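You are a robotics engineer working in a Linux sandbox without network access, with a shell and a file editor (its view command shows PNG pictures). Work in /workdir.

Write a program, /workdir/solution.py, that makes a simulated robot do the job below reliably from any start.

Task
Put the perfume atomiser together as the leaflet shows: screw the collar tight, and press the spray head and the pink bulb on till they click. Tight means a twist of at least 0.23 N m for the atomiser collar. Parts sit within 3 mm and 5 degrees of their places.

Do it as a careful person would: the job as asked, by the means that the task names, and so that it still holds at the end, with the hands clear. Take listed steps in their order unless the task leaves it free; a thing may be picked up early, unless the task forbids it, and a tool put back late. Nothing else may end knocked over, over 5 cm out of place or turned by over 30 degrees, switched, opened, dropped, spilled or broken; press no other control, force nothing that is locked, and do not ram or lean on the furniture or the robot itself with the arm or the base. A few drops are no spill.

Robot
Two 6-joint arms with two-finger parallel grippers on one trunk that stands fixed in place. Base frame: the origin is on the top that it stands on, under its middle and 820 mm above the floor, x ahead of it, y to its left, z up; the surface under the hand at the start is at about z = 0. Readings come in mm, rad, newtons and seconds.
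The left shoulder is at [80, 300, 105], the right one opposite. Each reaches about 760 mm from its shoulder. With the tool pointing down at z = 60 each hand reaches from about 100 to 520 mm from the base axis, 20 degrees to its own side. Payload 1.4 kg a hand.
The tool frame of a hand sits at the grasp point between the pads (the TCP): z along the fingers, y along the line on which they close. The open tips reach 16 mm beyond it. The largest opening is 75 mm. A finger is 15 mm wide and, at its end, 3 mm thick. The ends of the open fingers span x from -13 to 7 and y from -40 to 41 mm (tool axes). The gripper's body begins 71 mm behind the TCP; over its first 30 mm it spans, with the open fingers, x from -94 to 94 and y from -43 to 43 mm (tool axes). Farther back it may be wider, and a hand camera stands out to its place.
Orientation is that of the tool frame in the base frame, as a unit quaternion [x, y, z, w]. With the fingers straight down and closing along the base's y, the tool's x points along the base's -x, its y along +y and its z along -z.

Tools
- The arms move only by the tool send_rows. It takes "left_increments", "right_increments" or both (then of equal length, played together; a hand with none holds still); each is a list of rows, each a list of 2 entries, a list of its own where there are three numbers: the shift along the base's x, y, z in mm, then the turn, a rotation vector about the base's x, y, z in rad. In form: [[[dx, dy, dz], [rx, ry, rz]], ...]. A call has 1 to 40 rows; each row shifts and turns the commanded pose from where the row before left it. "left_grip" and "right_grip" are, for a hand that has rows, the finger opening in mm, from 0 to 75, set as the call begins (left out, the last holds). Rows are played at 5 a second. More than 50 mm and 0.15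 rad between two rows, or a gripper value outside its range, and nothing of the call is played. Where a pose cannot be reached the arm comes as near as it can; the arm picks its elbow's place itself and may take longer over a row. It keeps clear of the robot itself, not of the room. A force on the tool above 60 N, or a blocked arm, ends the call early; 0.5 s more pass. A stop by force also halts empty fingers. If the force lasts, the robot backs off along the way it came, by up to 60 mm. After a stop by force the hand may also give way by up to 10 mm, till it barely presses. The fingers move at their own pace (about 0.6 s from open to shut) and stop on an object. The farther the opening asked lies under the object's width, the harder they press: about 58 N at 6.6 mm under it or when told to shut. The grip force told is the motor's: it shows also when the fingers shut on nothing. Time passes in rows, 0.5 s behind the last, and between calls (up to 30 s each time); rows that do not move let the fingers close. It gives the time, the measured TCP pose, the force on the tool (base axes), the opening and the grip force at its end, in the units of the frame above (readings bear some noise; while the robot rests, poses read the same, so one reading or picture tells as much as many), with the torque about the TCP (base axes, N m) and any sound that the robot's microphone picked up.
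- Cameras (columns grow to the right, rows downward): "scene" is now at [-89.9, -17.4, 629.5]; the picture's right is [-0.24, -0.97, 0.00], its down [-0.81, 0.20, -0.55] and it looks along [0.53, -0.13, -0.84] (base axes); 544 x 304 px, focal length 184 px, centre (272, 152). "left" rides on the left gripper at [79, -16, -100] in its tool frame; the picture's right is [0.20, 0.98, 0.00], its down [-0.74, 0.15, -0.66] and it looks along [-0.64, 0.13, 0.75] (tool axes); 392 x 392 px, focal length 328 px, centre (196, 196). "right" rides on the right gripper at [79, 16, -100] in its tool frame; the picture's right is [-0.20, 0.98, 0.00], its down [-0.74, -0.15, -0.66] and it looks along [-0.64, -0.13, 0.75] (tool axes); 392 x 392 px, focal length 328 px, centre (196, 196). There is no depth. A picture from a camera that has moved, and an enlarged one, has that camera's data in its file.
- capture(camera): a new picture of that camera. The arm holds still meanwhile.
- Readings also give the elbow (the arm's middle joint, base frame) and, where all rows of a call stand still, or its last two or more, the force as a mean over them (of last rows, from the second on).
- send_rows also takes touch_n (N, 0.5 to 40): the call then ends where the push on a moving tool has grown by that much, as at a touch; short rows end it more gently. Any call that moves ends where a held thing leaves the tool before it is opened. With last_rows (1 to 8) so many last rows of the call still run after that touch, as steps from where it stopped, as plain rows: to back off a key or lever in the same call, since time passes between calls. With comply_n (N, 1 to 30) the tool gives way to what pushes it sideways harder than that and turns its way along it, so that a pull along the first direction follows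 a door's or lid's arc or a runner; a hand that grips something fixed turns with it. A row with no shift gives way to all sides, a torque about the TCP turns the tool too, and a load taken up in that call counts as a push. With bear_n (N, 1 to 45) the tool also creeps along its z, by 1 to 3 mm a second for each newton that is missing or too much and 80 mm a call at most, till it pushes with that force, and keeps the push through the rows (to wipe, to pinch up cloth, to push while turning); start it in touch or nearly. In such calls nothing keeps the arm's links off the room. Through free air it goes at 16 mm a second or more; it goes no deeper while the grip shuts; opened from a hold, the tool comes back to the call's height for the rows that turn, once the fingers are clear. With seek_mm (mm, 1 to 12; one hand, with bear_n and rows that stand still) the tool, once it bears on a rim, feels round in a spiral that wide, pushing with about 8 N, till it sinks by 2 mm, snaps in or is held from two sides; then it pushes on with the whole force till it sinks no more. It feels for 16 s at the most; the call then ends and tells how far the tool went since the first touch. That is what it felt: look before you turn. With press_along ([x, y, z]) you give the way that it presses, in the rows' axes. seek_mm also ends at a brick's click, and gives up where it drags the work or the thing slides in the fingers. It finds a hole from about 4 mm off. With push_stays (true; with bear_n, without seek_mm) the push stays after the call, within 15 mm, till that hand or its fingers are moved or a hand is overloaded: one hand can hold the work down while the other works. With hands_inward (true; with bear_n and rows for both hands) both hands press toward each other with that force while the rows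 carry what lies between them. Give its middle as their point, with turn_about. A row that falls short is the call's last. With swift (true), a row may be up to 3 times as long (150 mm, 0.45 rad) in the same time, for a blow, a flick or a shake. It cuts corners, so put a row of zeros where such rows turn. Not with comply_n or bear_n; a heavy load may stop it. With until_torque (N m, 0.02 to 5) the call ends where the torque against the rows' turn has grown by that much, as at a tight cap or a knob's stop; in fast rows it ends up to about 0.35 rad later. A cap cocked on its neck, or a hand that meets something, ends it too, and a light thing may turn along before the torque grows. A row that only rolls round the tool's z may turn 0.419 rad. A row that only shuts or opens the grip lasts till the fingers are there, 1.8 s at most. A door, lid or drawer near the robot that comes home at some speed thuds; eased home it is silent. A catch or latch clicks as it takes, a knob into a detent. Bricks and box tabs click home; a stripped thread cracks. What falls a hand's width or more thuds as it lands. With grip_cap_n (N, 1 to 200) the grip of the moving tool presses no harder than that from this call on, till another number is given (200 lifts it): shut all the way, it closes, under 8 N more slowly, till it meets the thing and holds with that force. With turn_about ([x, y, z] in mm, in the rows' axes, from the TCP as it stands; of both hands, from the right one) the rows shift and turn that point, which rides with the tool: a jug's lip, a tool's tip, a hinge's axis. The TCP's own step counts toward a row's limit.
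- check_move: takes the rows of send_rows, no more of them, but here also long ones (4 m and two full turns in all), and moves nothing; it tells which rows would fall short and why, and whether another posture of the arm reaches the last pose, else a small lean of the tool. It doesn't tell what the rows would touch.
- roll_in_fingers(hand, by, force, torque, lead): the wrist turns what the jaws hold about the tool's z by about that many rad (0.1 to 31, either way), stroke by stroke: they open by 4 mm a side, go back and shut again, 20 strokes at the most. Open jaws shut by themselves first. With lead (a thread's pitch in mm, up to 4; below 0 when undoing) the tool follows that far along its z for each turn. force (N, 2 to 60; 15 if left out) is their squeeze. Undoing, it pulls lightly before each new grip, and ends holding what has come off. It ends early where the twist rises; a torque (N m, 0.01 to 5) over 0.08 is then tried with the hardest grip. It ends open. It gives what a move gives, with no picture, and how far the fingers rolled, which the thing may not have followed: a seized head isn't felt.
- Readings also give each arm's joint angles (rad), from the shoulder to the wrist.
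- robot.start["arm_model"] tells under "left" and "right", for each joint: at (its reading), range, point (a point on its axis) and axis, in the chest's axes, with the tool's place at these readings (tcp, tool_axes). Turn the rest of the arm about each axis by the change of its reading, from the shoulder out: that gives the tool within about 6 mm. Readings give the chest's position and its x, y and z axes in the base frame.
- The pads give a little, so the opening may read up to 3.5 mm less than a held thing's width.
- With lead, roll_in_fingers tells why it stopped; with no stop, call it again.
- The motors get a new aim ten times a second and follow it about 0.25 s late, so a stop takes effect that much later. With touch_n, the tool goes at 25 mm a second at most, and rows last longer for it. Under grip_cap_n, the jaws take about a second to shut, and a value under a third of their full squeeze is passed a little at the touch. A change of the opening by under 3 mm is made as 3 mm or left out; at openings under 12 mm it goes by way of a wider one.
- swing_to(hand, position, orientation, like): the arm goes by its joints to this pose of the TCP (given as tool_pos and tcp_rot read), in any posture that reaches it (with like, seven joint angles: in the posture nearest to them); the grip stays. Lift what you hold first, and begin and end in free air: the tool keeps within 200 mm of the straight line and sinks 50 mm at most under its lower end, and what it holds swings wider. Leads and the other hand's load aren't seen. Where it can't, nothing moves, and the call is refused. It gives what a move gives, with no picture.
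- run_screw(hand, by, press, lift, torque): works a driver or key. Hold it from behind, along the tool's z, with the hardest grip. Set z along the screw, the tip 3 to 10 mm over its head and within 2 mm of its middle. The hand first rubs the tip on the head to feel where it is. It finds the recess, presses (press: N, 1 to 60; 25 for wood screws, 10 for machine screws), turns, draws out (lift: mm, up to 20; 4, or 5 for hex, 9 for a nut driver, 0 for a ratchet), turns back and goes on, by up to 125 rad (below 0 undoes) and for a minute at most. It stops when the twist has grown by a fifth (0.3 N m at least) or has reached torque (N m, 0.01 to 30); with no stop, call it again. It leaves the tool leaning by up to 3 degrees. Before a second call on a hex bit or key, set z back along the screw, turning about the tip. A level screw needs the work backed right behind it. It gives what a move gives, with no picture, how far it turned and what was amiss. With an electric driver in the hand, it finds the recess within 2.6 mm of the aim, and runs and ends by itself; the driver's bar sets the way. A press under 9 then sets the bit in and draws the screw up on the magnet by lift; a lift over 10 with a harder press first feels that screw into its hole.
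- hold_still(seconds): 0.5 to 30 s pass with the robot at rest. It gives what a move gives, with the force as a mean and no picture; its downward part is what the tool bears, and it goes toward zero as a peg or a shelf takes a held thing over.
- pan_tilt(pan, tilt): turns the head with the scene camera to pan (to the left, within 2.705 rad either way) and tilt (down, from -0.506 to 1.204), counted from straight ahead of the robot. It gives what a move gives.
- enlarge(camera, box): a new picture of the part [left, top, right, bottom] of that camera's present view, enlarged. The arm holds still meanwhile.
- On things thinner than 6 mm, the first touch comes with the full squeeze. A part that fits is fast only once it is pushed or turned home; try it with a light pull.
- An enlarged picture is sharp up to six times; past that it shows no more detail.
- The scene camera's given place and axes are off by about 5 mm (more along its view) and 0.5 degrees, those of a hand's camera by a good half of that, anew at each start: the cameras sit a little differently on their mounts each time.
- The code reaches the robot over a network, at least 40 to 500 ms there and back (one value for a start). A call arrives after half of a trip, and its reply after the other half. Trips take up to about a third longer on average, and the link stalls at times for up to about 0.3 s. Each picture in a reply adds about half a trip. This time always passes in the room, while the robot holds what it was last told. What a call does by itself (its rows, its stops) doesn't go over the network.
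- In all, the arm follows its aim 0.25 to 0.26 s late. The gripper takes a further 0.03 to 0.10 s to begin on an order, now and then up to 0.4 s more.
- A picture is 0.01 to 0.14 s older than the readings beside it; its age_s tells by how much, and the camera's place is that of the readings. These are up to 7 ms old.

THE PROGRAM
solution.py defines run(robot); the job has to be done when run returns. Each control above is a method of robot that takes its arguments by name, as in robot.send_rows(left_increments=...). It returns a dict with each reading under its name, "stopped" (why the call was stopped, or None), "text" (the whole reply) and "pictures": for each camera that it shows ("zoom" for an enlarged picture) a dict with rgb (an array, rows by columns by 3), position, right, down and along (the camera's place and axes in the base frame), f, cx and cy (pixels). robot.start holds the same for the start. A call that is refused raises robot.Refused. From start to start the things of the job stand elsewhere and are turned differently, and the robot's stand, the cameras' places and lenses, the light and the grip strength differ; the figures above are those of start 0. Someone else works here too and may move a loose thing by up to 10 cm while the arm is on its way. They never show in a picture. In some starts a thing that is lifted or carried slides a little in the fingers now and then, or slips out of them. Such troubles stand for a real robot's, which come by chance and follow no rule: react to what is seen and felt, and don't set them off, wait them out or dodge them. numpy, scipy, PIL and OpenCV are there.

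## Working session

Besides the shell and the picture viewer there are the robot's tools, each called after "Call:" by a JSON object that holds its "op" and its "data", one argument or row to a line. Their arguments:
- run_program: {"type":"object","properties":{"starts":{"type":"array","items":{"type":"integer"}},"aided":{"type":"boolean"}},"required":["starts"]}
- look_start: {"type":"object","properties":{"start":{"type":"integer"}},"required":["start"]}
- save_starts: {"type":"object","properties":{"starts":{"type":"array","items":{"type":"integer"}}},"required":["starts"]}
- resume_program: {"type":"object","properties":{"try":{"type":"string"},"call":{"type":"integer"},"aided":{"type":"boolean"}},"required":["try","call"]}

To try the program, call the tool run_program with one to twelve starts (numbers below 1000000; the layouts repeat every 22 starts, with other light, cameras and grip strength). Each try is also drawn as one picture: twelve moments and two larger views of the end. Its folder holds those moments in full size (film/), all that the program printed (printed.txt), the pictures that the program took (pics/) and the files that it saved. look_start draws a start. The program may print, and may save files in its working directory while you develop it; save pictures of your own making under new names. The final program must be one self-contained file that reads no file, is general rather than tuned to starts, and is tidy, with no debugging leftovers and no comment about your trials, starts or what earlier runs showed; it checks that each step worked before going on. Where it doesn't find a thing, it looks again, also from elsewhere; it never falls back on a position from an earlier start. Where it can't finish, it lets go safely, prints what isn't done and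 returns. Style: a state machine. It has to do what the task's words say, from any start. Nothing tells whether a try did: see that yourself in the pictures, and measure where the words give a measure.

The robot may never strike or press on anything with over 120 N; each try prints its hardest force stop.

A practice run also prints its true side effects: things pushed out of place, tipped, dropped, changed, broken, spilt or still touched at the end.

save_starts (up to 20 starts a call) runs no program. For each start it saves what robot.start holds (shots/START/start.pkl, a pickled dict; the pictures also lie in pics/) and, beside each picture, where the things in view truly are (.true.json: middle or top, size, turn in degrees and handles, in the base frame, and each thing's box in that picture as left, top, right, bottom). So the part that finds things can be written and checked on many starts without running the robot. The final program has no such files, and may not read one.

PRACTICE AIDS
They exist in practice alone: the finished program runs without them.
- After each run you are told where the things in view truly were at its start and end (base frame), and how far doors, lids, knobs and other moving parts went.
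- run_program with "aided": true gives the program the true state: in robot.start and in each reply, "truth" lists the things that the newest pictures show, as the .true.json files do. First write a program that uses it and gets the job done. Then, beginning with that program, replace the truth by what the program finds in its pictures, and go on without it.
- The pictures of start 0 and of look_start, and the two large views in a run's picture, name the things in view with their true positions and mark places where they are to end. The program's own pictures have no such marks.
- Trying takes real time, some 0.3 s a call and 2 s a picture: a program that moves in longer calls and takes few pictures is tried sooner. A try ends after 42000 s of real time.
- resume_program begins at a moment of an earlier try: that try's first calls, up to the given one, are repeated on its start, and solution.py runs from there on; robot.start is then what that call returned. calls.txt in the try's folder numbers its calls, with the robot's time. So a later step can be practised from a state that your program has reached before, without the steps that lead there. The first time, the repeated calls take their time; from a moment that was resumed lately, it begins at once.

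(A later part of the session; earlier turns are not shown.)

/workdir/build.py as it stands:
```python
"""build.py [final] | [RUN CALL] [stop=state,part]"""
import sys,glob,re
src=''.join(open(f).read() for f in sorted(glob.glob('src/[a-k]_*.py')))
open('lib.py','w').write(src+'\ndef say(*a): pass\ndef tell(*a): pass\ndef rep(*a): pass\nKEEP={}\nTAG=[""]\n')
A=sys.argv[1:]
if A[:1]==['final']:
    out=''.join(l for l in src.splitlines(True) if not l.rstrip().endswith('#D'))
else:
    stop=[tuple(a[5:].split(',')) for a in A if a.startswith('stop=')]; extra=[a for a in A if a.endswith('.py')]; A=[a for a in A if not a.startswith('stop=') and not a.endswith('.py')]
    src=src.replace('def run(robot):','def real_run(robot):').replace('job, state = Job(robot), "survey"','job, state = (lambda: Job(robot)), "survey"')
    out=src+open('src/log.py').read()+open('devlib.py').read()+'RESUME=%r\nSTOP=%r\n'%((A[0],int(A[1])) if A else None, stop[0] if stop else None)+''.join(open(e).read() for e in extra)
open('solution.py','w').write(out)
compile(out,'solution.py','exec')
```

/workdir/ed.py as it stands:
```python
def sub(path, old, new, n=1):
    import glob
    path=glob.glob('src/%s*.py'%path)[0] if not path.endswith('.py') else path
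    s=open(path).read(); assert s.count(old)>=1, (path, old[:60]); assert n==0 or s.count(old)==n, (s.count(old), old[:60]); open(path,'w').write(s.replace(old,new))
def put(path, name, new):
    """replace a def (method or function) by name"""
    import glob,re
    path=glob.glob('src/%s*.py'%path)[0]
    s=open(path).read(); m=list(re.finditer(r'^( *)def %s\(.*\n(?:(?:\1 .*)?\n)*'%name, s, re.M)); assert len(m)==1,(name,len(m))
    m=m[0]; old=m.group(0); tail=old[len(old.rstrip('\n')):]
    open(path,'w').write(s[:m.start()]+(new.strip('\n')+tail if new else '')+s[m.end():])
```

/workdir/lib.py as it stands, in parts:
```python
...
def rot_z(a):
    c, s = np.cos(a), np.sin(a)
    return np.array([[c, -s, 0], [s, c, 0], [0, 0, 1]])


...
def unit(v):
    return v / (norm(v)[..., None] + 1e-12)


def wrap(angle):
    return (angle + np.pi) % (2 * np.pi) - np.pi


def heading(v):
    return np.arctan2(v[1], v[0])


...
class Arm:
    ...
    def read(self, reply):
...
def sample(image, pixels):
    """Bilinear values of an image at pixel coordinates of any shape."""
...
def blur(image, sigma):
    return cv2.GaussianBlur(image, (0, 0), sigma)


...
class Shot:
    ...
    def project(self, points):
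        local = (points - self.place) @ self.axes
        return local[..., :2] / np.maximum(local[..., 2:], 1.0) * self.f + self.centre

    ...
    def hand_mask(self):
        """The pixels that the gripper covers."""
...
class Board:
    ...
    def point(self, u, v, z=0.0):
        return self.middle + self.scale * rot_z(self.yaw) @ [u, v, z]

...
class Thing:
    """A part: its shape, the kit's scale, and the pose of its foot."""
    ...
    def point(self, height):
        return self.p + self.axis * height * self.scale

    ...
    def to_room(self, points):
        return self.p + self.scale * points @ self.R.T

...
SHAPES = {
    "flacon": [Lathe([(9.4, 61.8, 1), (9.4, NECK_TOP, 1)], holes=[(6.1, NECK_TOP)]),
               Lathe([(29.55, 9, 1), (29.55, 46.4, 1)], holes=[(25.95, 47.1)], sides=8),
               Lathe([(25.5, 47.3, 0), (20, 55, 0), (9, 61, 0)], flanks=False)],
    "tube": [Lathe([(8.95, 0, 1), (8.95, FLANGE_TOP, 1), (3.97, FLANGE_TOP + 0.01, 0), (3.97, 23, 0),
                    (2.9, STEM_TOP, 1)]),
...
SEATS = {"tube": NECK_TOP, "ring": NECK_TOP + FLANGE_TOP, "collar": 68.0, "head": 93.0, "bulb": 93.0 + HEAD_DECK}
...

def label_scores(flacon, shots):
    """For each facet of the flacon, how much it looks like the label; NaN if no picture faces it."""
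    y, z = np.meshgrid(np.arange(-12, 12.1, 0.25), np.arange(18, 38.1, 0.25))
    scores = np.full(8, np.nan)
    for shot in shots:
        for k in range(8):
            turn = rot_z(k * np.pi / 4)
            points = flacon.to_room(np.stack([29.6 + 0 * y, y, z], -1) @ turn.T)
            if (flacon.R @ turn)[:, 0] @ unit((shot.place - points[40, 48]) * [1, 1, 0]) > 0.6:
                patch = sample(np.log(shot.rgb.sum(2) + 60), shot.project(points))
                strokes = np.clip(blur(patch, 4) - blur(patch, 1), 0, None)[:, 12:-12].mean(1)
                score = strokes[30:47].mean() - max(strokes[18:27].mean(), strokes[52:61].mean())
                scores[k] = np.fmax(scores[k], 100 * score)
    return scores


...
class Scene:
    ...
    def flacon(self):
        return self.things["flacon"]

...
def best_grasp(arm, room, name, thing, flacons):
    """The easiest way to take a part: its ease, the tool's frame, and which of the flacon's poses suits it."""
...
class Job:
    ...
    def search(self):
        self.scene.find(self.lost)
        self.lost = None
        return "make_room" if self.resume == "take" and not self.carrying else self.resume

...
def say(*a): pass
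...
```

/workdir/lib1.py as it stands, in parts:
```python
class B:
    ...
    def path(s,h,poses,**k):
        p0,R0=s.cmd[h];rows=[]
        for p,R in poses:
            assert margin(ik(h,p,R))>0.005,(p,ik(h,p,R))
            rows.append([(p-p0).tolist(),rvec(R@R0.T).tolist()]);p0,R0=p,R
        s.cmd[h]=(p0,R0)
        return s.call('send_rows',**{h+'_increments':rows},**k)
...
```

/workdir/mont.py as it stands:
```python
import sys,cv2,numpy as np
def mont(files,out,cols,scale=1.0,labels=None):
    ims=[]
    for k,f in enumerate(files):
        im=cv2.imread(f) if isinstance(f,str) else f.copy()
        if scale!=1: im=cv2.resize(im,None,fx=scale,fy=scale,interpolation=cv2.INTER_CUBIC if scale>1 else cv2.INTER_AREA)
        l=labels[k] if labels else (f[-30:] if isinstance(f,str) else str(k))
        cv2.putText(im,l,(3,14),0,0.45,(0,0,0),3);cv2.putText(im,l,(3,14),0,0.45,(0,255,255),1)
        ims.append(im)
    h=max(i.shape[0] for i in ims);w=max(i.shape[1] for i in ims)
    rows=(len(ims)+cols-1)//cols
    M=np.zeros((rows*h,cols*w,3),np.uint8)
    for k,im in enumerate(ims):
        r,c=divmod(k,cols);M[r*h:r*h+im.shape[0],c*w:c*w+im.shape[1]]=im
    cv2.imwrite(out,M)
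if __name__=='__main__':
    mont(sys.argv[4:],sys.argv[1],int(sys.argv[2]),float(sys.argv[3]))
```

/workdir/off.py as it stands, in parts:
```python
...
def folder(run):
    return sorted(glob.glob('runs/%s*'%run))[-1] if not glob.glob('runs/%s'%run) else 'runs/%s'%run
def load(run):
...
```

View /workdir/runs/034_start2/film.png

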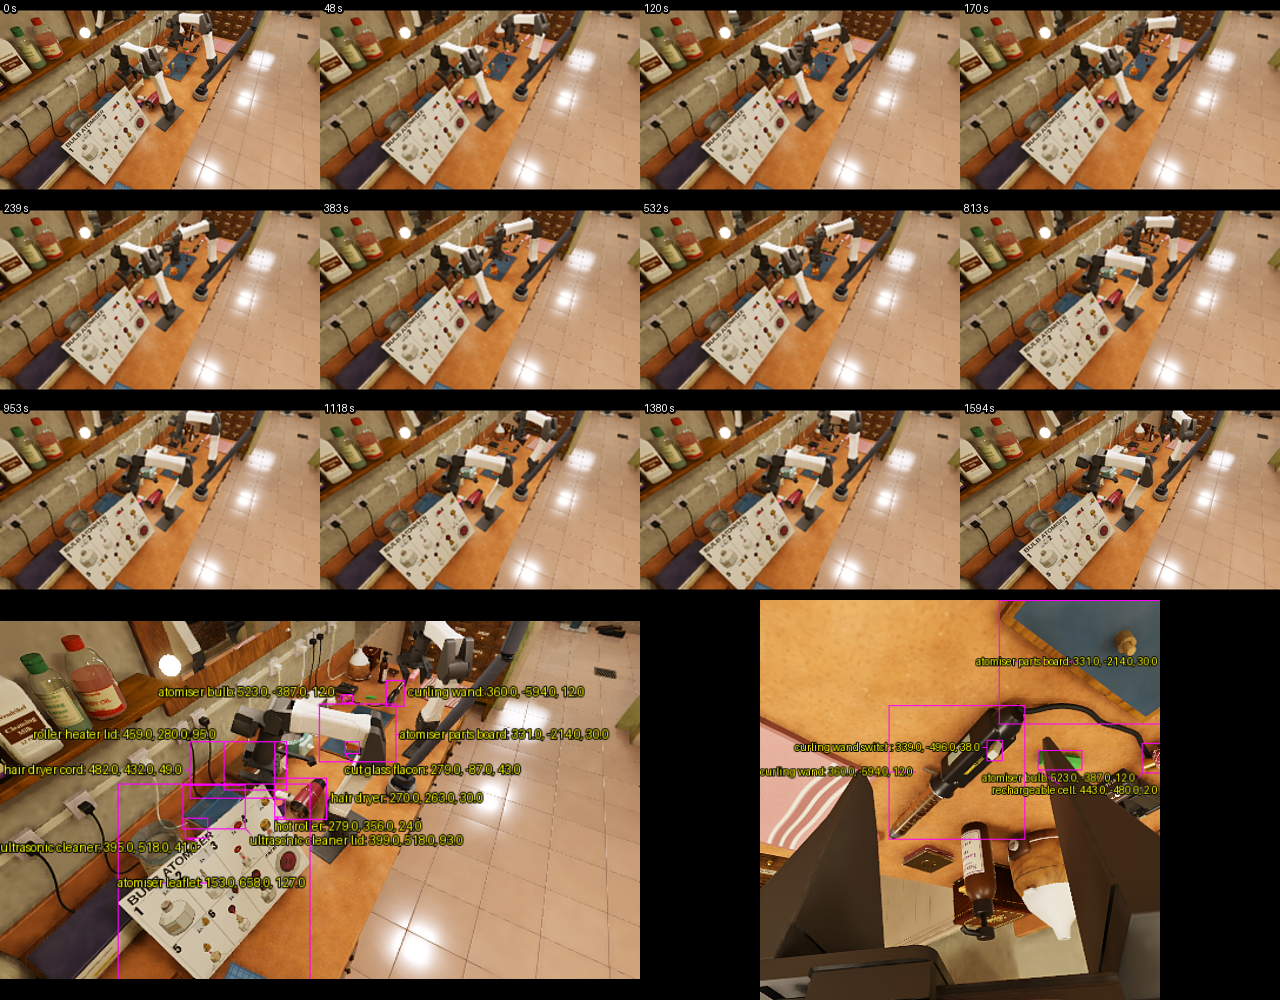

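```bash
cd /workdir && W=170 ./sy 034_start4 | sed -n '/STATE steady/,/STATE search/p' | cut -c1-170; sed -n '272,284p' runs/034_start4/calls.txt | cut -c1-200; W=170 ./sy 034_start2 | sed -n '/STATE take \[.bulb/,/STATE search/p' | cut -c1-150
```

```text
[243] STATE steady ['collar'] call 243 t 512 real 831 cpu 34
[252] left cal 0.27 [ 16.89 2.26 1.32 -45.79 -24.96 1.25] [ 40.75 300.86 105.91] [-2.04 1.32 -0.16] 0.53
[254] left hover 12 [-1.22 -0.43 -0.1 ] 0.55
[259] left grip tcp [ 282.7 -139.52 49.18] off [-0.31 -0.07 -0.05] F [-0.9 -0.6 2.8] T [0.1 0.01 0.06] open 63.00
[260] flacon [280, -151] y-38 t0 z[7, 91];
[260] STATE twist ['collar'] call 260 t 517 real 870 cpu 36
[263] see flacon [ 284.82 -147.41 5.37] [-0.8 -0.08 -0.43] yaw -126.6 0.78
[268] TWIST 0.21 -0.16 32.50 [ 3.7 -2. 1.2]
[269] TWIST 0.22 -0.18 32.50 [ 3.9 -1.3 0.5]
[270] TWIST 0.26 -0.23 32.50 [ 3.5 -2.4 0.8]
[271] TWIST 0.45 -0.37 32.50 [ 4.3 -0.8 1.7]
[272] TWIST 0.40 -0.45 32.50 [ 3.8 -3.3 1.6]
[273] TWIST 0.53 -0.56 32.50 [ 1.8 -1.9 1. ]
[276] flacon [278, -152] y-39 t0 z[7, 91]; collar [278, -151] y132 t0 z[80, 100];
[280] EVENT None stopped in row 17 (left hand): the held thing left the tool; the commanded pose is now the measured one
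[280] TROUBLE twist ['collar'] Trouble('a move was stopped: stopped in row 17 (left hand): the held thing left the tool; the commanded pose is now the measured one') solu
 travel(arm, self.room, arm.shoulder + [170, 130 * side, 70], tool_frame(0.65 * side, 0.25))
 ~~~~~~^^^^^^^^^^^^^^^^^^^^^^^^^^^^^^^^^^^^^^^^^^^^^^^^^^^^^^^^^^^^^^^^^^^^^^^^^^^^^^^^^^^^^
 File "solution.py", line 987, in travel
 return arm.run([q for a, b in zip(stops, stops[1:]) for q in arm.arc(a, b)])
 ~~~~~~~^^^^^^^^^^^^^^^^^^^^^^^^^^^^^^^^^^^^^^^^^^^^^^^^^^^^^^^^^^^^^^
 File "solution.py", line 307, in run
 raise Trouble("a move was stopped: %s" % (self.reply["stopped"] or "out of reach"))
<run_path>.Trouble: a move was stopped: stopped in row 17 (left hand): the held thing left the tool; the commanded pose is now the measured one

[286] STATE face ['collar'] call 286 t 582 real 989 cpu 36
[293] TROUBLE face ['collar'] Missing('the flacon is not where it was expected') 
[295] STATE search ['collar'] call 295 t 615 real 1018 cpu 37
272 562.5 s send_rows
273 563.7 s send_rows
274 564.6 s send_rows
275 565.6 s send_rows
276 565.7 s capture
277 566.8 s send_rows
278 572.4 s send_rows
279 574.0 s send_rows
280 578.8 s send_rows
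281 579.8 s send_rows
282 580.6 s send_rows
283 581.8 s send_rows
284 582.8 s send_rows
[363] STATE take ['bulb'] call 363 t 755 real 1411 cpu 39
[363] grasp bulb ease 12 z [ 0.29 -0.07 -0.96] x [-0.93 0.22 -0.3 ]
[366] see bulb [ 353.91 -367.56 10.02] [1.25 1. 0.04] yaw -81.1 0.79
[371] gripped tcp [ 351.66 -367.24 47.19] off [-0.84 -0.06 -1.19] F [ 1. -0.6 3.1] T [0.04 0.06 0.03] open 37.60
[373] held bulb [ 9.15 0.05 35.79] [ 0.43 -0.48 -0.42] axis [-31.63 -0.7 ] [-2.3 0.03] 0.77
[373] STATE enter ['bulb'] call 373 t 772 real 1443 cpu 39
[375] held bulb [ 9.1 -0.16 35.53] [-0.05 -0.2 -0.26] axis [-32.2 -0.21] [-0.57 0.49] 0.78
[376] see flacon [295.75 -82.81 -0.76] [ 0.04 -0.54 -0.21] yaw -151.9 0.54
[381] see flacon [295.44 -82.53 -0.71] [-0.31 0.28 -0.15] yaw -154.4 0.59
[382] dipped tcp [295.32 -84.1 160.02] off [0.01 0.18 0.7 ] F [-0.2 -1.4 0.4] T [-0.02 -0.03 -0.03] open 37.60
[382] depth 5.03
[383] ENTRY bulb 0 0 depth 5.03
[383] bulb [292, -82] y-25 t1 z[125, 183]; tube [291, -83] y76 t0 z[23, 110];
[383] STATE seat ['bulb'] call 383 t 786 real 1476 cpu 40
[384] press 4 tcp [295.31 -84.21 154.8 ] off [-0. 0.07 -4.52] F [-0.7 -1.2 2.6] T [0.03 0.02 0.04] open 37.60
[385] press 8 tcp [295.31 -84.71 154.1 ] off [-0.01 -0.43 -5.22] F [-1.3 -0.9 4.9] T [-0.02 0.03 0.01] open 37.60
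[386] press 12 tcp [295.21 -84.81 153.7 ] off [-0.11 -0.53 -5.62] F [ 0.3 0.6 10.7] T [-0.07 0.02 0.02] open 37.60
[387] press 16 tcp [294.91 -84.29 153.4 ] off [-0.4 -0.01 -5.92] F [ 0.9 -0.9 16.1] T [0. 0.05 0.02] open 37.60
[388] press 20 tcp [294.91 -84.4 152.8 ] off [-0.41 -0.12 -6.52] F [-0.6 -1. 18.3] T [-0.02 -0.02 0.08] open 37.60
[389] press 24 tcp [295.2 -84.81 150.79] off [-0.11 -0.53 -8.52] F [-0.7 0.3 21.7] T [ 0.02 -0.02 0.05] open 37.60
[390] press 28 tcp [294.39 -85.31 147.49] off [ -0.93 -1.03 -11.83] F [-0.4 -1.1 25. ] T [ 0.02 -0.01 -0.01] open 37.60
[393] STATE check ['bulb'] call 393 t 802 real 1524 cpu 40
[396] see flacon [295.92 -82.24 -0.46] [0.48 0.29 0.09] yaw -151.2 0.70
[396] seat bulb 2.79 0.68
[396] bulb [292, -82] y-25 t1 z[119, 177]; flacon [291, -83] y-64 t0 z[2, 83];
[396] STATE push_home ['bulb'] call 396 t 804 real 1529 cpu 40
[403] press 4 tcp [293.2 -87.62 180.49] off [ 0.73 -1.16 -2.72] F [-0.1 -0.7 4.6] T [-0.04 -0.02 0.01] open 31.40
[404] press 8 tcp [293.88 -88.6 179.51] off [ 1.41 -2.14 -3.71] F [-0.3 -1.9 7.1] T [-0.05 -0.03 0.01] open 31.70
[405] press 12 tcp [294.47 -89.2 178.51] off [ 2. -2.74 -4.7 ] F [-0.3 -1.8 13.9] T [-0.01 -0.11 0.02] open 30.40
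[406] press 16 tcp [294.47 -89.2 178.31] off [ 2. -2.74 -4.9 ] F [-0.8 -1.3 14.9] T [ 0.06 -0.06 0. ] open 30.40
[407] press 20 tcp [294.37 -89.3 177.61] off [ 1.9 -2.84 -5.61] F [-0.3 -1.5 19.6] T [ 0.1 -0.09 0.04] open 30.40
[408] press 24 tcp [293.87 -89.4 176.8 ] off [ 1.39 -2.94 -6.41] F [ 0.1 -1.2 23.2] T [ 0.08 -0.12 0.02] open 30.40
[409] press 28 tcp [294.06 -89.4 173.07] off [ 1.58 -2.94 -10.14] F [ 0.8 -1.5 24.4] T [ 0.15 -0.12 0.02] open 30.40
[412] STATE check ['bulb'] call 412 t 830 real 1589 cpu 41
[415] see flacon [295.54 -81.68 -0.49] [-0.39 0.55 0.07] yaw -152.1 0.63
[415] seat bulb -0.31 0.37
[415] TROUBLE check ['bulb'] Missing('the bulb is not where it was expected') 
[417] STATE search ['bulb'] call 417 t 836 real 1599 cpu 41
```

```bash
cd /workdir && cat > show.py <<'EOF'
from off import *
from mont import mont
import sys,os
def bgr(s): return np.clip(s.rgb,0,255).astype(np.uint8)[...,::-1].copy()
if __name__=='__main__':
    # show.py cols scale RUN:sel ...   sel = comma list of tags, call numbers or a-b ranges
    ims=[];labs=[]
    for a in sys.argv[3:]:
        run,sel=a.split(':'); arm,shots,truth,L,keep=load(run)
        def ok(s,t):
            if t[0].isdigit():
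                r=[int(x) for x in t.split('-')]; return r[0]<=s.call<=r[-1]
            return s.tag.startswith(t)
        for s in shots:
            if any(ok(s,t) for t in sel.split(',')):
                ims.append(cv2.resize(cv2.rotate(bgr(s),cv2.ROTATE_180),(392,392),interpolation=cv2.INTER_AREA)); labs.append('%s %d %s'%(run[-2:],s.call,s.tag))
    if os.path.exists('v/a.png'): os.remove('v/a.png')
    mont(ims,'v/a.png',int(sys.argv[1]),float(sys.argv[2]),labs)
EOF
python3 show.py 4 0.8 034_start2:383,396,415 034_start3:449 034_start4:254,260,276,405; for s in 3 4; do W=170 ./sy 034_start$s | sed -n '/STATE seat \[.bulb/,$p' | cut -c1-110; done
```

```text
[435] STATE seat ['bulb'] call 435 t 896 real 1598 cpu 44
[436] press 4 tcp [ 243.62 -110.35 156.05] off [-0.43 0.14 -2.42] F [1.3 0.3 4.5] T [-0.04 0.04 0. ] open 35.2
[437] press 8 tcp [ 243.52 -110.36 155.73] off [-0.53 0.14 -2.73] F [0.2 0.4 5.8] T [-0.03 0.08 0.03] open 35.
[438] press 12 tcp [ 243.41 -110.06 154.83] off [-0.64 0.43 -3.63] F [ 0.5 0.1 12.5] T [0.01 0.07 0.02] open 3
[439] press 16 tcp [ 243.21 -110.07 154.44] off [-0.84 0.43 -4.02] F [ 0.9 0.6 14.7] T [-0.01 0.05 0.04] open 
[440] press 20 tcp [ 243.1 -110.17 153.65] off [-0.94 0.33 -4.82] F [-1.6 -0.5 18.1] T [-0.03 0.04 0.02] open 
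[441] press 24 tcp [ 242. -110.47 151.49] off [-2.04 0.02 -6.97] F [ 0.4 -0.1 22.2] T [-0.02 0.07 0.02] open 3
[442] press 28 tcp [ 242.22 -110.75 149.02] off [-1.83 -0.26 -9.45] F [ 0.2 0.2 24.5] T [0.04 0.07 0.01] open 
[443] EVENT snap None
[443] press 32 tcp [ 241.82 -110.95 147.93] off [ -2.23 -0.46 -10.53] F [-0.4 -0.4 28.4] T [0.05 0.03 0.02] op
[446] STATE check ['bulb'] call 446 t 913 real 1643 cpu 44
[449] see flacon [ 244.99 -108.1 7.44] [ 1.15 0.58 -0.09] yaw 118.0 0.79
[449] seat bulb 1.03 0.79
[449] bulb [250, -113] y-30 t1 z[116, 172]; flacon [250, -113] y-158 t0 z[7, 84];
[449] STATE finish [] call 449 t 915 real 1646 cpu 45
[388] STATE seat ['bulb'] call 388 t 803 real 1321 cpu 58
[389] press 4 tcp [ 296.93 -139.47 166.39] off [-0.9 -0.65 -3.51] F [ 0.5 -0.2 3.5] T [-0.04 0.05 0.01] open 3
[390] press 8 tcp [ 296.93 -139.46 166.07] off [-0.9 -0.65 -3.83] F [-0.9 -0.9 6.1] T [-0.01 0.05 -0.01] open 
[391] press 12 tcp [ 297.02 -139.06 165.77] off [-0.81 -0.25 -4.14] F [-0.3 -1.4 9.7] T [0.05 0.02 0.01] open 
[392] press 16 tcp [ 297.01 -138.76 165.37] off [-0.82 0.06 -4.54] F [ 0.4 -0.2 14.5] T [-0.02 0.03 0.06] open
[393] press 20 tcp [ 297.01 -138.56 164.86] off [-0.82 0.26 -5.04] F [-0.5 0.1 17.3] T [0.03 0.03 0.01] open 3
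[394] press 24 tcp [ 297.52 -138.37 162.84] off [-0.31 0.45 -7.06] F [-0.5 0.1 20.9] T [-0.01 0. -0.05] open 3
[395] press 28 tcp [ 296.95 -139.37 159.99] off [-0.88 -0.55 -9.91] F [ 1.2 0.3 23.6] T [ 0.01 -0.03 -0.02] op
[396] press 32 tcp [ 296.94 -139.26 159.68] off [ -0.89 -0.44 -10.23] F [-0.6 -1.2 27.5] T [ 0.04 -0.07 -0.01]
[397] press 36 tcp [ 296.94 -139.06 159.57] off [ -0.89 -0.24 -10.33] F [-1.1 -0.1 29.7] T [ 0.02 -0.04 0.03] 
[398] press 40 tcp [ 296.92 -138.65 159.16] off [ -0.91 0.17 -10.75] F [-0.7 0.9 35. ] T [ 0.04 -0.04 0.02] op
[399] EVENT snap None
[399] press 44 tcp [ 296.75 -139.36 157.86] off [ -1.08 -0.54 -12.05] F [ 0.4 -0.6 36.7] T [ 0.11 -0.08 0.02] 
[402] STATE check ['bulb'] call 402 t 825 real 1382 cpu 58
[405] see flacon [ 298. -139.26 5.74] [1.7 0.55 0.1 ] yaw -124.4 0.72
[405] seat bulb 0.87 0.51
[405] bulb [293, -142] y-47 t2 z[126, 187]; flacon [292, -144] y-35 t0 z[7, 91];
[405] STATE finish [] call 405 t 827 real 1386 cpu 58
```

View /workdir/v/a.png

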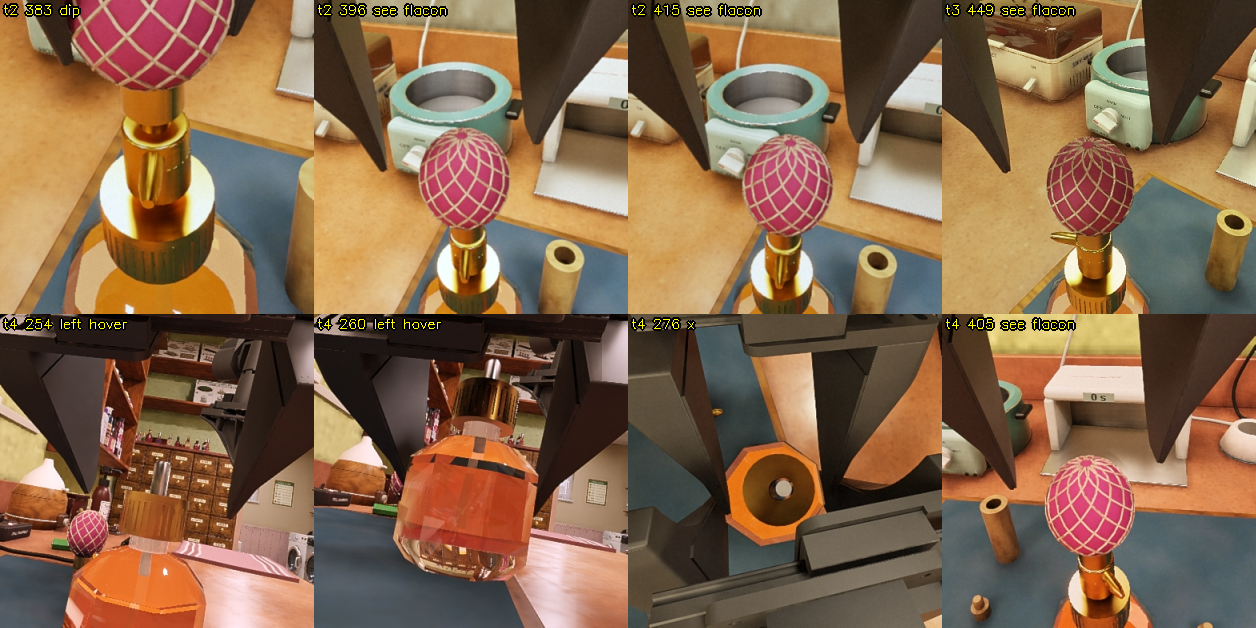

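```bash
cd /workdir && cat > t.py <<'EOF'
from off import *
for run,a,b in (('034_start4',274,287),('034_start2',295,303)):
    L,keep=pickle.load(open('runs/%s/log.pkl'%run,'rb'))
    for i in range(a,b):
        n,k,r=L[i]
        if 't' in r and 'left_tool_pos' in r: print(i,n,{kk:(len(v) if isinstance(v,list) else v) for kk,v in k.items()},r['t'],r['left_tool_pos'],r['left_opening'],r['left_grip_force'],r['left_ft_force'],r['right_tool_pos'],(r['stopped'] or '')[:20])
import json,glob
T={}
for i in range(22):
    t={}
    for f in glob.glob('shots/%d/pics/*.true.json'%i)+glob.glob('shots/%d/*.true.json'%i):
        d=json.load(open(f))
        for x in (d if isinstance(d,list) else d.get('things',d)): t[x['name']]=x
    print(i,[(n,[int(v) for v in x['centre'][:2]],int(x['foot_top_z'][1])) for n,x in t.items() if 'foot_top_z' in x and x['foot_top_z'][1]>125 and x['centre'][0]<520 and abs(x['centre'][1])<640 and 'cord' not in n and 'pump' not in n])
EOF
python3 t.py
```

```text
274 send_rows {'right_increments': 2} 564.6 [283.9, -139.7, 45.3] 63.0 32.8 [0.6, 0.3, 2.8] [278.8, -157.0, 93.2] 
275 send_rows {'right_increments': 1, 'grip_cap_n': 200, 'right_grip': 52.0} 565.6 [284.1, -139.6, 45.2] 63.0 32.9 [-0.7, -0.2, 2.5] [278.7, -156.9, 93.0] 
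277 send_rows {'right_increments': 2} 566.8 [284.2, -139.6, 45.2] 63.0 33.0 [0.1, 0.0, 1.8] [278.7, -156.9, 93.0] 
278 send_rows {'right_increments': 1, 'grip_cap_n': 200, 'right_grip': 71.5} 572.4 [284.0, -139.7, 45.2] 70.6 37.5 [-0.6, 0.6, 3.0] [279.3, -156.8, 93.0] 
279 send_rows {'right_increments': 5} 574.0 [292.4, -160.9, 70.4] 70.6 37.8 [0.5, -5.7, 3.0] [282.9, -173.9, 120.4] 
280 send_rows {'right_increments': 20} 578.8 [297.5, -157.9, 70.4] 30.2 30.8 [-0.1, -0.2, 0.0] [236.6, -387.1, 164.9] stopped in row 17 (l
281 send_rows {'right_increments': 2} 579.8 [297.4, -157.9, 70.5] 30.2 30.7 [-0.9, 0.3, 0.9] [236.6, -387.1, 164.9] 
282 send_rows {'right_increments': 1, 'grip_cap_n': 200, 'right_grip': 75.0} 580.6 [297.4, -157.9, 70.5] 30.2 30.8 [-0.6, -0.1, 0.3] [236.5, -387.2, 164.9] 
283 send_rows {'right_increments': 3} 581.8 [297.4, -158.0, 70.5] 30.2 31.0 [-0.2, -0.1, 0.4] [220.6, -430.6, 175.8] 
284 send_rows {'left_increments': 1, 'grip_cap_n': 200, 'left_grip': 75.0} 582.8 [297.9, -157.8, 70.6] 75.0 0.0 [0.8, -1.4, 0.8] [220.5, -430.9, 175.8] 
285 send_rows {'left_increments': 9} 585.2 [300.5, -159.6, 155.5] 75.0 0.1 [0.5, -0.1, -3.3] [220.5, -430.9, 175.8] 
286 send_rows {'left_increments': 31} 592.0 [235.1, 395.3, 204.2] 75.0 0.0 [0.4, -0.6, -1.1] [220.5, -431.0, 175.8] 
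295 send_rows {'right_increments': 1, 'grip_cap_n': 200, 'right_grip': 52.0} 622.5 [283.6, -79.3, 46.2] 62.7 31.4 [0.2, 0.2, 2.7] [290.0, -88.0, 93.9] 
297 send_rows {'right_increments': 2} 623.8 [283.6, -79.3, 46.1] 62.7 31.8 [0.1, 0.5, 2.5] [290.0, -88.0, 93.9] 
298 send_rows {'right_increments': 1, 'grip_cap_n': 200, 'right_grip': 72.1} 629.4 [283.1, -79.5, 45.9] 71.3 35.8 [-1.0, 1.3, 1.2] [288.7, -88.1, 93.9] 
299 send_rows {'right_increments': 5} 631.1 [292.4, -98.3, 71.5] 71.6 33.8 [1.8, -5.6, 3.1] [295.3, -104.0, 120.5] 
300 send_rows {'right_increments': 20} 635.2 [292.4, -96.5, 68.1] 48.8 32.0 [-1.1, 1.3, 0.2] [300.2, -290.2, 153.6] stopped in row 12 (l
301 send_rows {'right_increments': 2} 636.3 [292.4, -96.6, 68.3] 48.8 31.6 [-0.2, -0.2, -0.4] [300.2, -290.1, 153.6] 
302 send_rows {'right_increments': 1, 'grip_cap_n': 200, 'right_grip': 75.0} 637.6 [292.4, -96.6, 68.2] 48.8 31.5 [-0.5, -0.5, 0.2] [300.2, -289.9, 153.6] 
0 [('atomiser leaflet', [349, 517], 265)]
1 []
2 []
3 []
4 []
5 []
6 []
7 []
8 []
9 []
10 []
11 []
12 []
13 []
14 []
15 []
16 [('atomiser leaflet', [417, 488], 258)]
17 []
18 []
19 [('lavender oil bottle', [461, -503], 132)]
20 []
21 []
```

```bash
cd /workdir && cat > t.py <<'EOF'
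import json,glob,numpy as np
for i in range(22):
    t={}
    for j in (i,i+22):
      for f in glob.glob('shots/%d/pics/*.true.json'%j):
        d=json.load(open(f))
        for x in (d if isinstance(d,list) else d.get('things',d)): t[x['name']]=x
    x=t.get('atomiser leaflet'); b=t.get('atomiser parts board')
    print(i, x and ([int(v) for v in x['centre']],x['size'],x['yaw']), 'board', b and [int(v) for v in b['centre'][:2]], [(n,[int(v) for v in x['centre'][:2]],int(x['foot_top_z'][1])) for n,x in t.items() if 'foot_top_z' in x and x['foot_top_z'][1]>125 and x['centre'][0]<520 and 'leaflet' not in n and 'cord' not in n and abs(x['centre'][1])<720])
EOF
python3 t.py; python3 -c "
from mont import mont
mont(['shots/0/pics/000_scene.png','shots/16/pics/000_scene.png'],'v/b.png',2,1.15)"
```

```text
0 ([349, 517, 132], [420.0, 193.0, 265.0], -98.0) board None []
1 None board [306, -210] []
2 None board [331, -214] []
3 None board [304, -244] []
4 None board [346, -116] []
5 None board [302, -160] []
6 None board None []
7 None board None []
8 None board [357, -173] []
9 None board None []
10 None board [334, -157] []
11 None board None []
12 None board None []
13 None board None []
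14 None board [328, -121] []
15 None board [307, -111] []
16 ([417, 488, 126], [420.0, 193.0, 265.0], -101.0) board [260, -337] []
17 None board [257, -258] []
18 None board [304, -219] []
19 None board None [('lavender oil bottle', [461, -503], 132)]
20 None board [302, -216] []
21 None board None []
```

View /workdir/v/b.png

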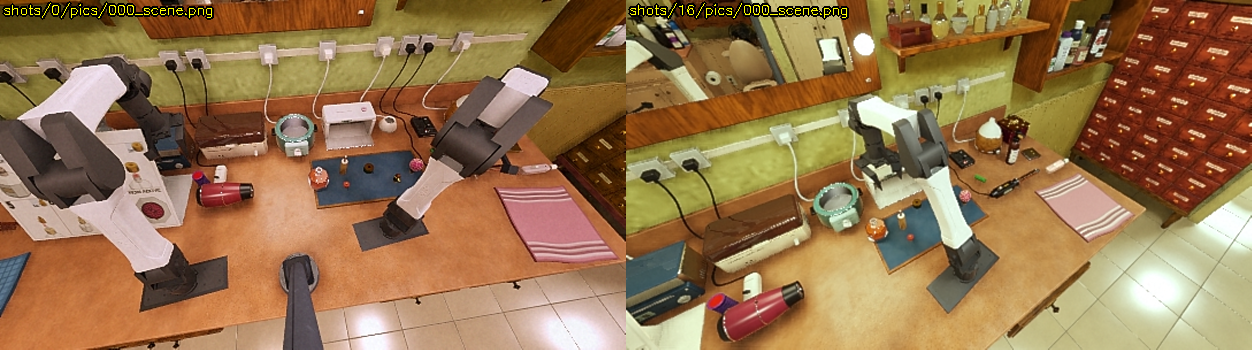

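```bash
cd /workdir && W=170 ./sy 034_start3 | grep -A1 LABEL | cut -c1-100; python3 show.py 4 0.8 034_start3:222-296
```

```text
[230] LABEL [-1.06 nan nan nan 0.77 -0.08 -0.56 -0.47] yaw -144
[230] flacon [244, -101] y80 t0 z[7, 84];
--
[252] LABEL [ 0.05 -0.56 -0.19 -1.99 nan nan nan -1.3 ] yaw -93
[252] flacon [244, -104] y-54 t0 z[7, 84];
--
[273] LABEL [ nan nan -0.77 -0.03 -1.23 -0.21 -0.56 nan] yaw 129
[273] flacon [247, -106] y171 t0 z[7, 84];
--
[296] LABEL [-0.14 6.89 nan nan nan 1.08 0.04 -0.09] yaw 37
[296] flacon [248, -109] y35 t0 z[7, 84];
--
[365] LABEL [ 5.38 -0.07 -0.33 1.05 -0.91 nan nan nan] yaw -148
[365] flacon [249, -113] y-149 t0 z[7, 84];
```

View /workdir/v/a.png

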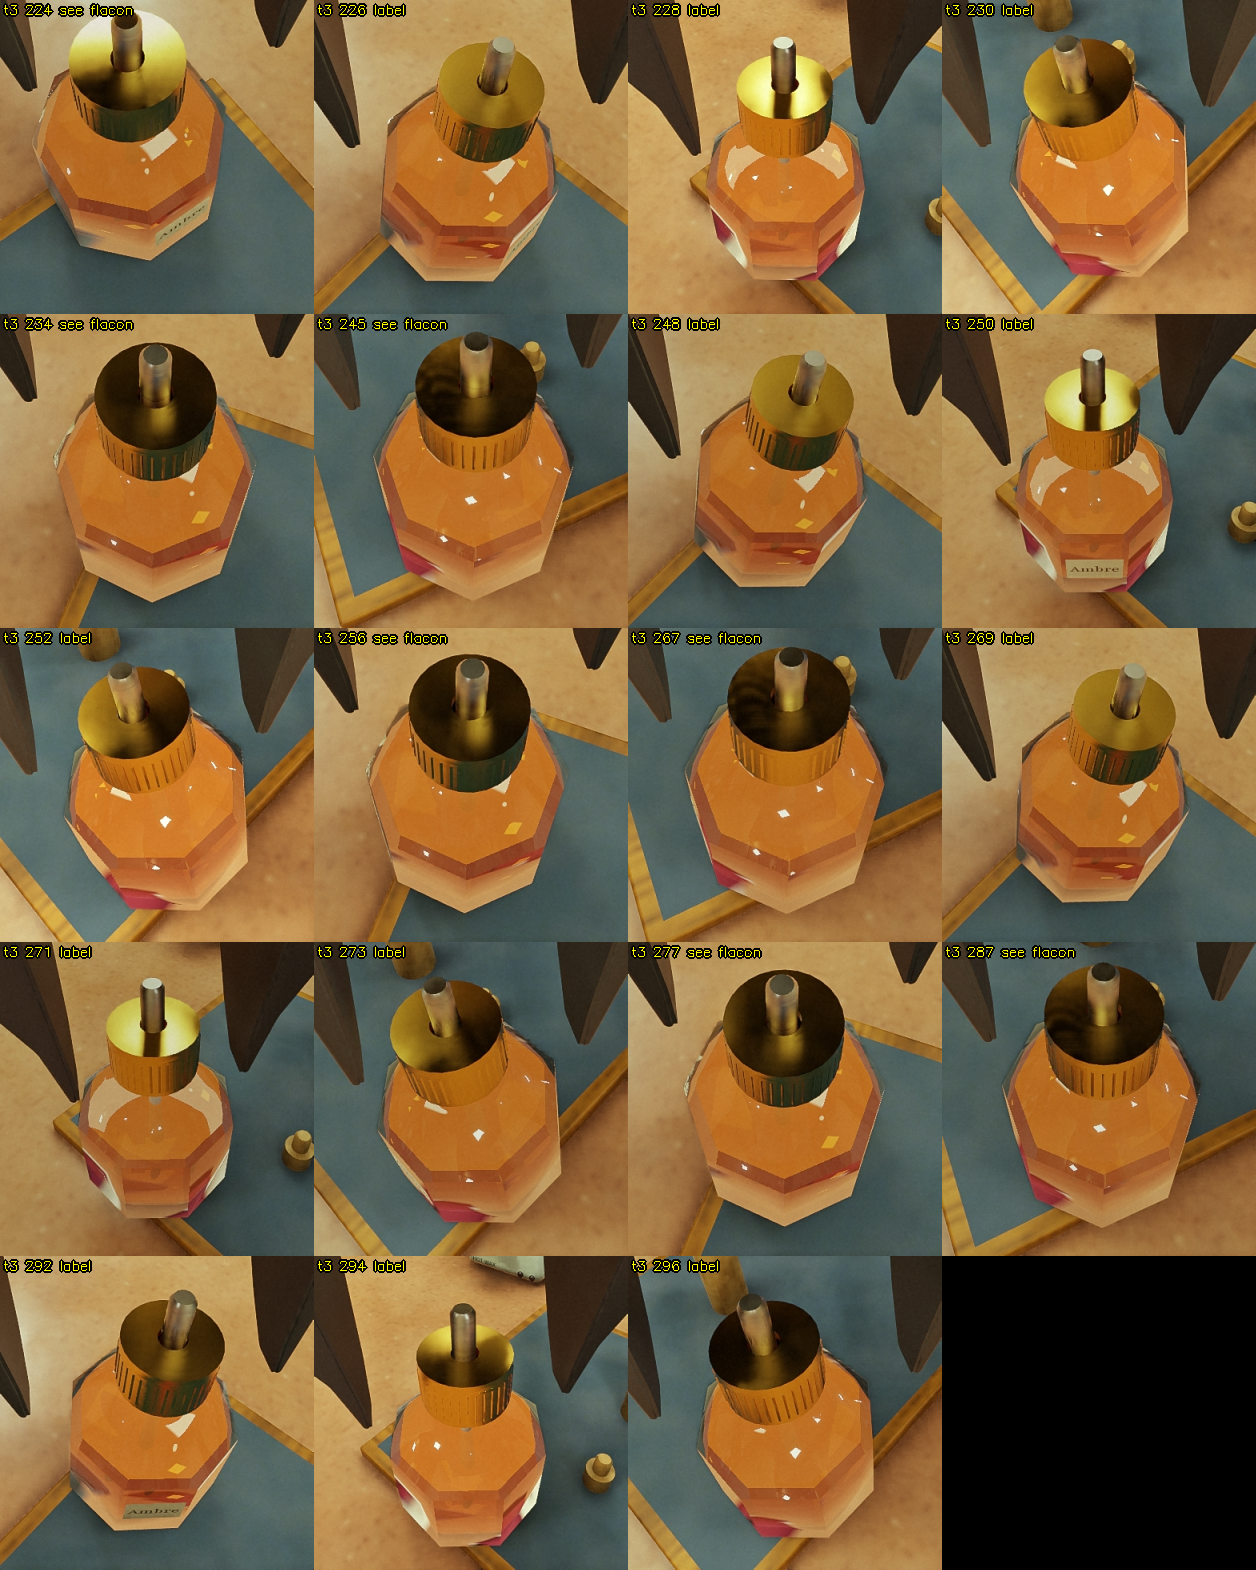

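```bash
cd /workdir && cat > lab.py <<'EOF'
from off import *
import re,sys
def data(runs):
    for run in runs:
        arm,shots,truth,L,keep=load(run); txt=open(folder(run)+'/say.txt').read()
        sc=float(re.search(r'cal2 \[.*?\] \S+ (\S+)',txt).group(1))
        P={int(m[0]):(np.array(m[1].split(),float),rot_z(np.radians(float(m[2])))) for m in re.findall(r'\[(\d+)\] see flacon \[(.*?)\] \[.*?\] yaw (\S+) 0\.[5-9]',txt)}
        P.update({c:v[:2] for c,v in keep.get('label',{}).items()})
        for s in shots:
            if s.call in P and 'cut glass flacon' in s.truth and s.truth['cut glass flacon']['tilt']<2:
                f=Thing(SHAPES['flacon'],sc,*P[s.call]); d=wrap(np.radians(s.truth['cut glass flacon']['yaw']-90)-heading(f.R[:,0]))
                k=int(np.round(d/(np.pi/4))); yield run,s,f,k%8,np.degrees(d-k*np.pi/4)
if __name__=='__main__':
    pos=[];neg=[];err={}
    for run,s,f,k,e in data(sys.argv[1:]):
        sc=label_scores(f,s); err.setdefault(run,[]).append(e)
        for j in range(8):
            if sc[j]!=0: (pos if j==k else neg).append((round(float(sc[j]),1),run[-2:],s.call,round(float((f.R@rot_z(j*np.pi/4))[:,0]@unit((s.place-f.point(28)))),2)))
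    print(len(pos),sorted(pos)[:14]); print(len(neg),sorted(neg)[-8:])
    for r,e in err.items(): print(r,'yaw err mean %.1f sd %.1f max %.1f'%(np.mean(e),np.std(e),np.abs(e-np.mean(e)).max()))
EOF
python3 - <<'EOF'
from ed import *
put('i','label_scores','''
def label_scores(flacon, shot):
    """For each facet of the flacon, how clearly a picture shows a line of print on it."""
    y, z = np.meshgrid(np.arange(-11, 11.1, 0.2), np.arange(15, 41.1, 0.2))
    scores = np.zeros(8)
    for k in range(8):
        turn = rot_z(k * np.pi / 4)
        points = flacon.to_room(np.stack([29.6 + 0 * y, y, z], -1) @ turn.T)
        pixels = shot.project(points)
        facing = (flacon.R @ turn)[:, 0] @ unit((shot.place - points.mean((0, 1))) * [1, 1, 0])
        if facing > 0.7 and np.abs(pixels / shot.size - 0.5).max() < 0.5 and not sample(shot.hand_mask(), pixels).any():
            patch = blur(sample(np.log(shot.rgb.sum(2) + 60), pixels), 1)
            strokes = cv2.blur(np.abs(np.diff(patch, axis=1)), (13, 15))
            rows = np.percentile(strokes[:, 20:-20], 25, axis=1)
            scores[k] = rows[35:-35].max() / (np.percentile(rows, 30) + 0.001)
    return scores
''')
EOF
python3 build.py; python3 lab.py 034_start2 034_start3 034_start4 033_start2 033_start3
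```

```text
15 [(10.1, 't2', 221, 0.48), (11.6, 't2', 328, 0.39), (12.3, 't2', 311, 0.52), (13.1, 't2', 244, 0.45), (13.7, 't2', 262, 0.38), (14.3, 't2', 251, 0.38), (14.3, 't2', 316, 0.37), (19.4, 't4', 225, 0.42), (20.3, 't3', 365, 0.43), (20.6, 't4', 315, 0.53), (20.7, 't4', 320, 0.35), (20.8, 't3', 250, 0.56), (21.8, 't4', 331, 0.35), (23.9, 't3', 224, 0.36)]
125 [(2.0, 't2', 229, 0.37), (2.3, 't2', 165, 0.42), (2.3, 't3', 226, 0.44), (2.4, 't2', 176, 0.41), (2.5, 't2', 300, 0.44), (2.6, 't2', 262, 0.35), (2.7, 't2', 229, 0.35), (2.9, 't2', 331, 0.34)]
034_start2 yaw err mean 0.6 sd 1.6 max 5.9
034_start3 yaw err mean -1.4 sd 2.0 max 5.5
034_start4 yaw err mean -0.4 sd 0.8 max 3.3
033_start2 yaw err mean 0.8 sd 1.7 max 6.3
033_start3 yaw err mean -0.5 sd 1.0 max 3.1
```

```bash
cd /workdir && cat >> off.py <<'EOF'
import io
def job_at(run,call):
    L,keep=pickle.load(open(folder(run)+'/log.pkl','rb'))
    class Up(pickle.Unpickler):
        def persistent_load(s,n): return None if n in('robot','reply') else getattr(lib,n)
    return Up(io.BytesIO(keep['cp'][call])).load()[0]
EOF
W=170 ./sy 034_start5 | sed -n '/cal2/,/TROUBLE/p' | cut -c1-150; cat > t.py <<'EOF'
from off import *
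j=job_at('034_start5',66); s=j.scene
for n,t in s.things.items(): print(n,t.p,t.axis, n in SEATS and best_grasp(j.right,j.room,n,t,[s.flacon])[0])
EOF
python3 t.py
```

```text
[32] cal2 [ 300.67 -153.7 -1.77] -97 0.939 0.53 [ 0. 7.59 -6.59 2.6 -31.07 26.67] [-0.2 0.03 -6.2 ]
[32] candidate [348.04 24.1 -3.41] [0.05 0.4 0.92] 0.49
[32] candidate [ 262.09 -406.41 -9.29] [0. 0. 1.] 0.27
[32] candidate [284.17 -72.18 -1.77] [0. 0. 1.] 0.20
[36] inspect collar [348.22 24.62 -2.73] [0.18 0.53 0.68] [0.07 0.39 0.92] 0.82
[36] candidate [ 284.8 -144.19 -1.77] [0. 0. 1.] 0.58
[36] candidate [502.77 27.82 -9.29] [0. 0. 1.] 0.17
[36] candidate [355.13 -18.42 -1.77] [0. 0. 1.] 0.13
[40] inspect flacon [ 288.06 -147.31 -1.9 ] [ 3.26 -3.13 -0.13] [ 0. -0. 1.] 0.06
[44] inspect flacon [496.22 33.86 -9.57] [-6.55 6.04 -0.28] [-0. -0. 1.] 0.11
[48] inspect flacon [359.25 -15.39 -2.23] [ 4.12 3.03 -0.46] [ 0. -0. 1.] 0.08
[60] board again [-0.11 0.21 0. ] 0 0.67
[60] candidate [ 334.4 -170.87 -1.77] [0. 0. 1.] 0.48
[60] candidate [ 412.72 -413.23 -9.29] [0. 0. 1.] 0.16
[60] candidate [ 433.28 -430.88 -9.29] [0. 0. 1.] 0.16
[64] inspect flacon [ 334.78 -172.43 -2.3 ] [ 0.38 -1.56 -0.53] [ 0. -0. 1.] 0.76
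[64] STATE make_room ['tube'] call 64 t 185 real 216 cpu 35
[64] TROUBLE make_room ['tube'] Trouble('there is no place to work on the flacon') Traceback (most recent call last):
tube [333.87 -77.52  56.94] [0. 0. 1.] 12.0
ring [282.42 -71.02   7.62] [0. 0. 1.] 12.0
head [ 262.15 -225.4     7.62] [0. 0. 1.] 2.6097720730867726
bulb [ 279.48 -291.65    7.62] [0. 0. 1.] 12.0
collar [348.22  24.62  -2.73] [0.07 0.39 0.92] -124.19999999999999
flacon [ 334.78 -172.43   -2.3 ] [ 0. -0.  1.] False
```

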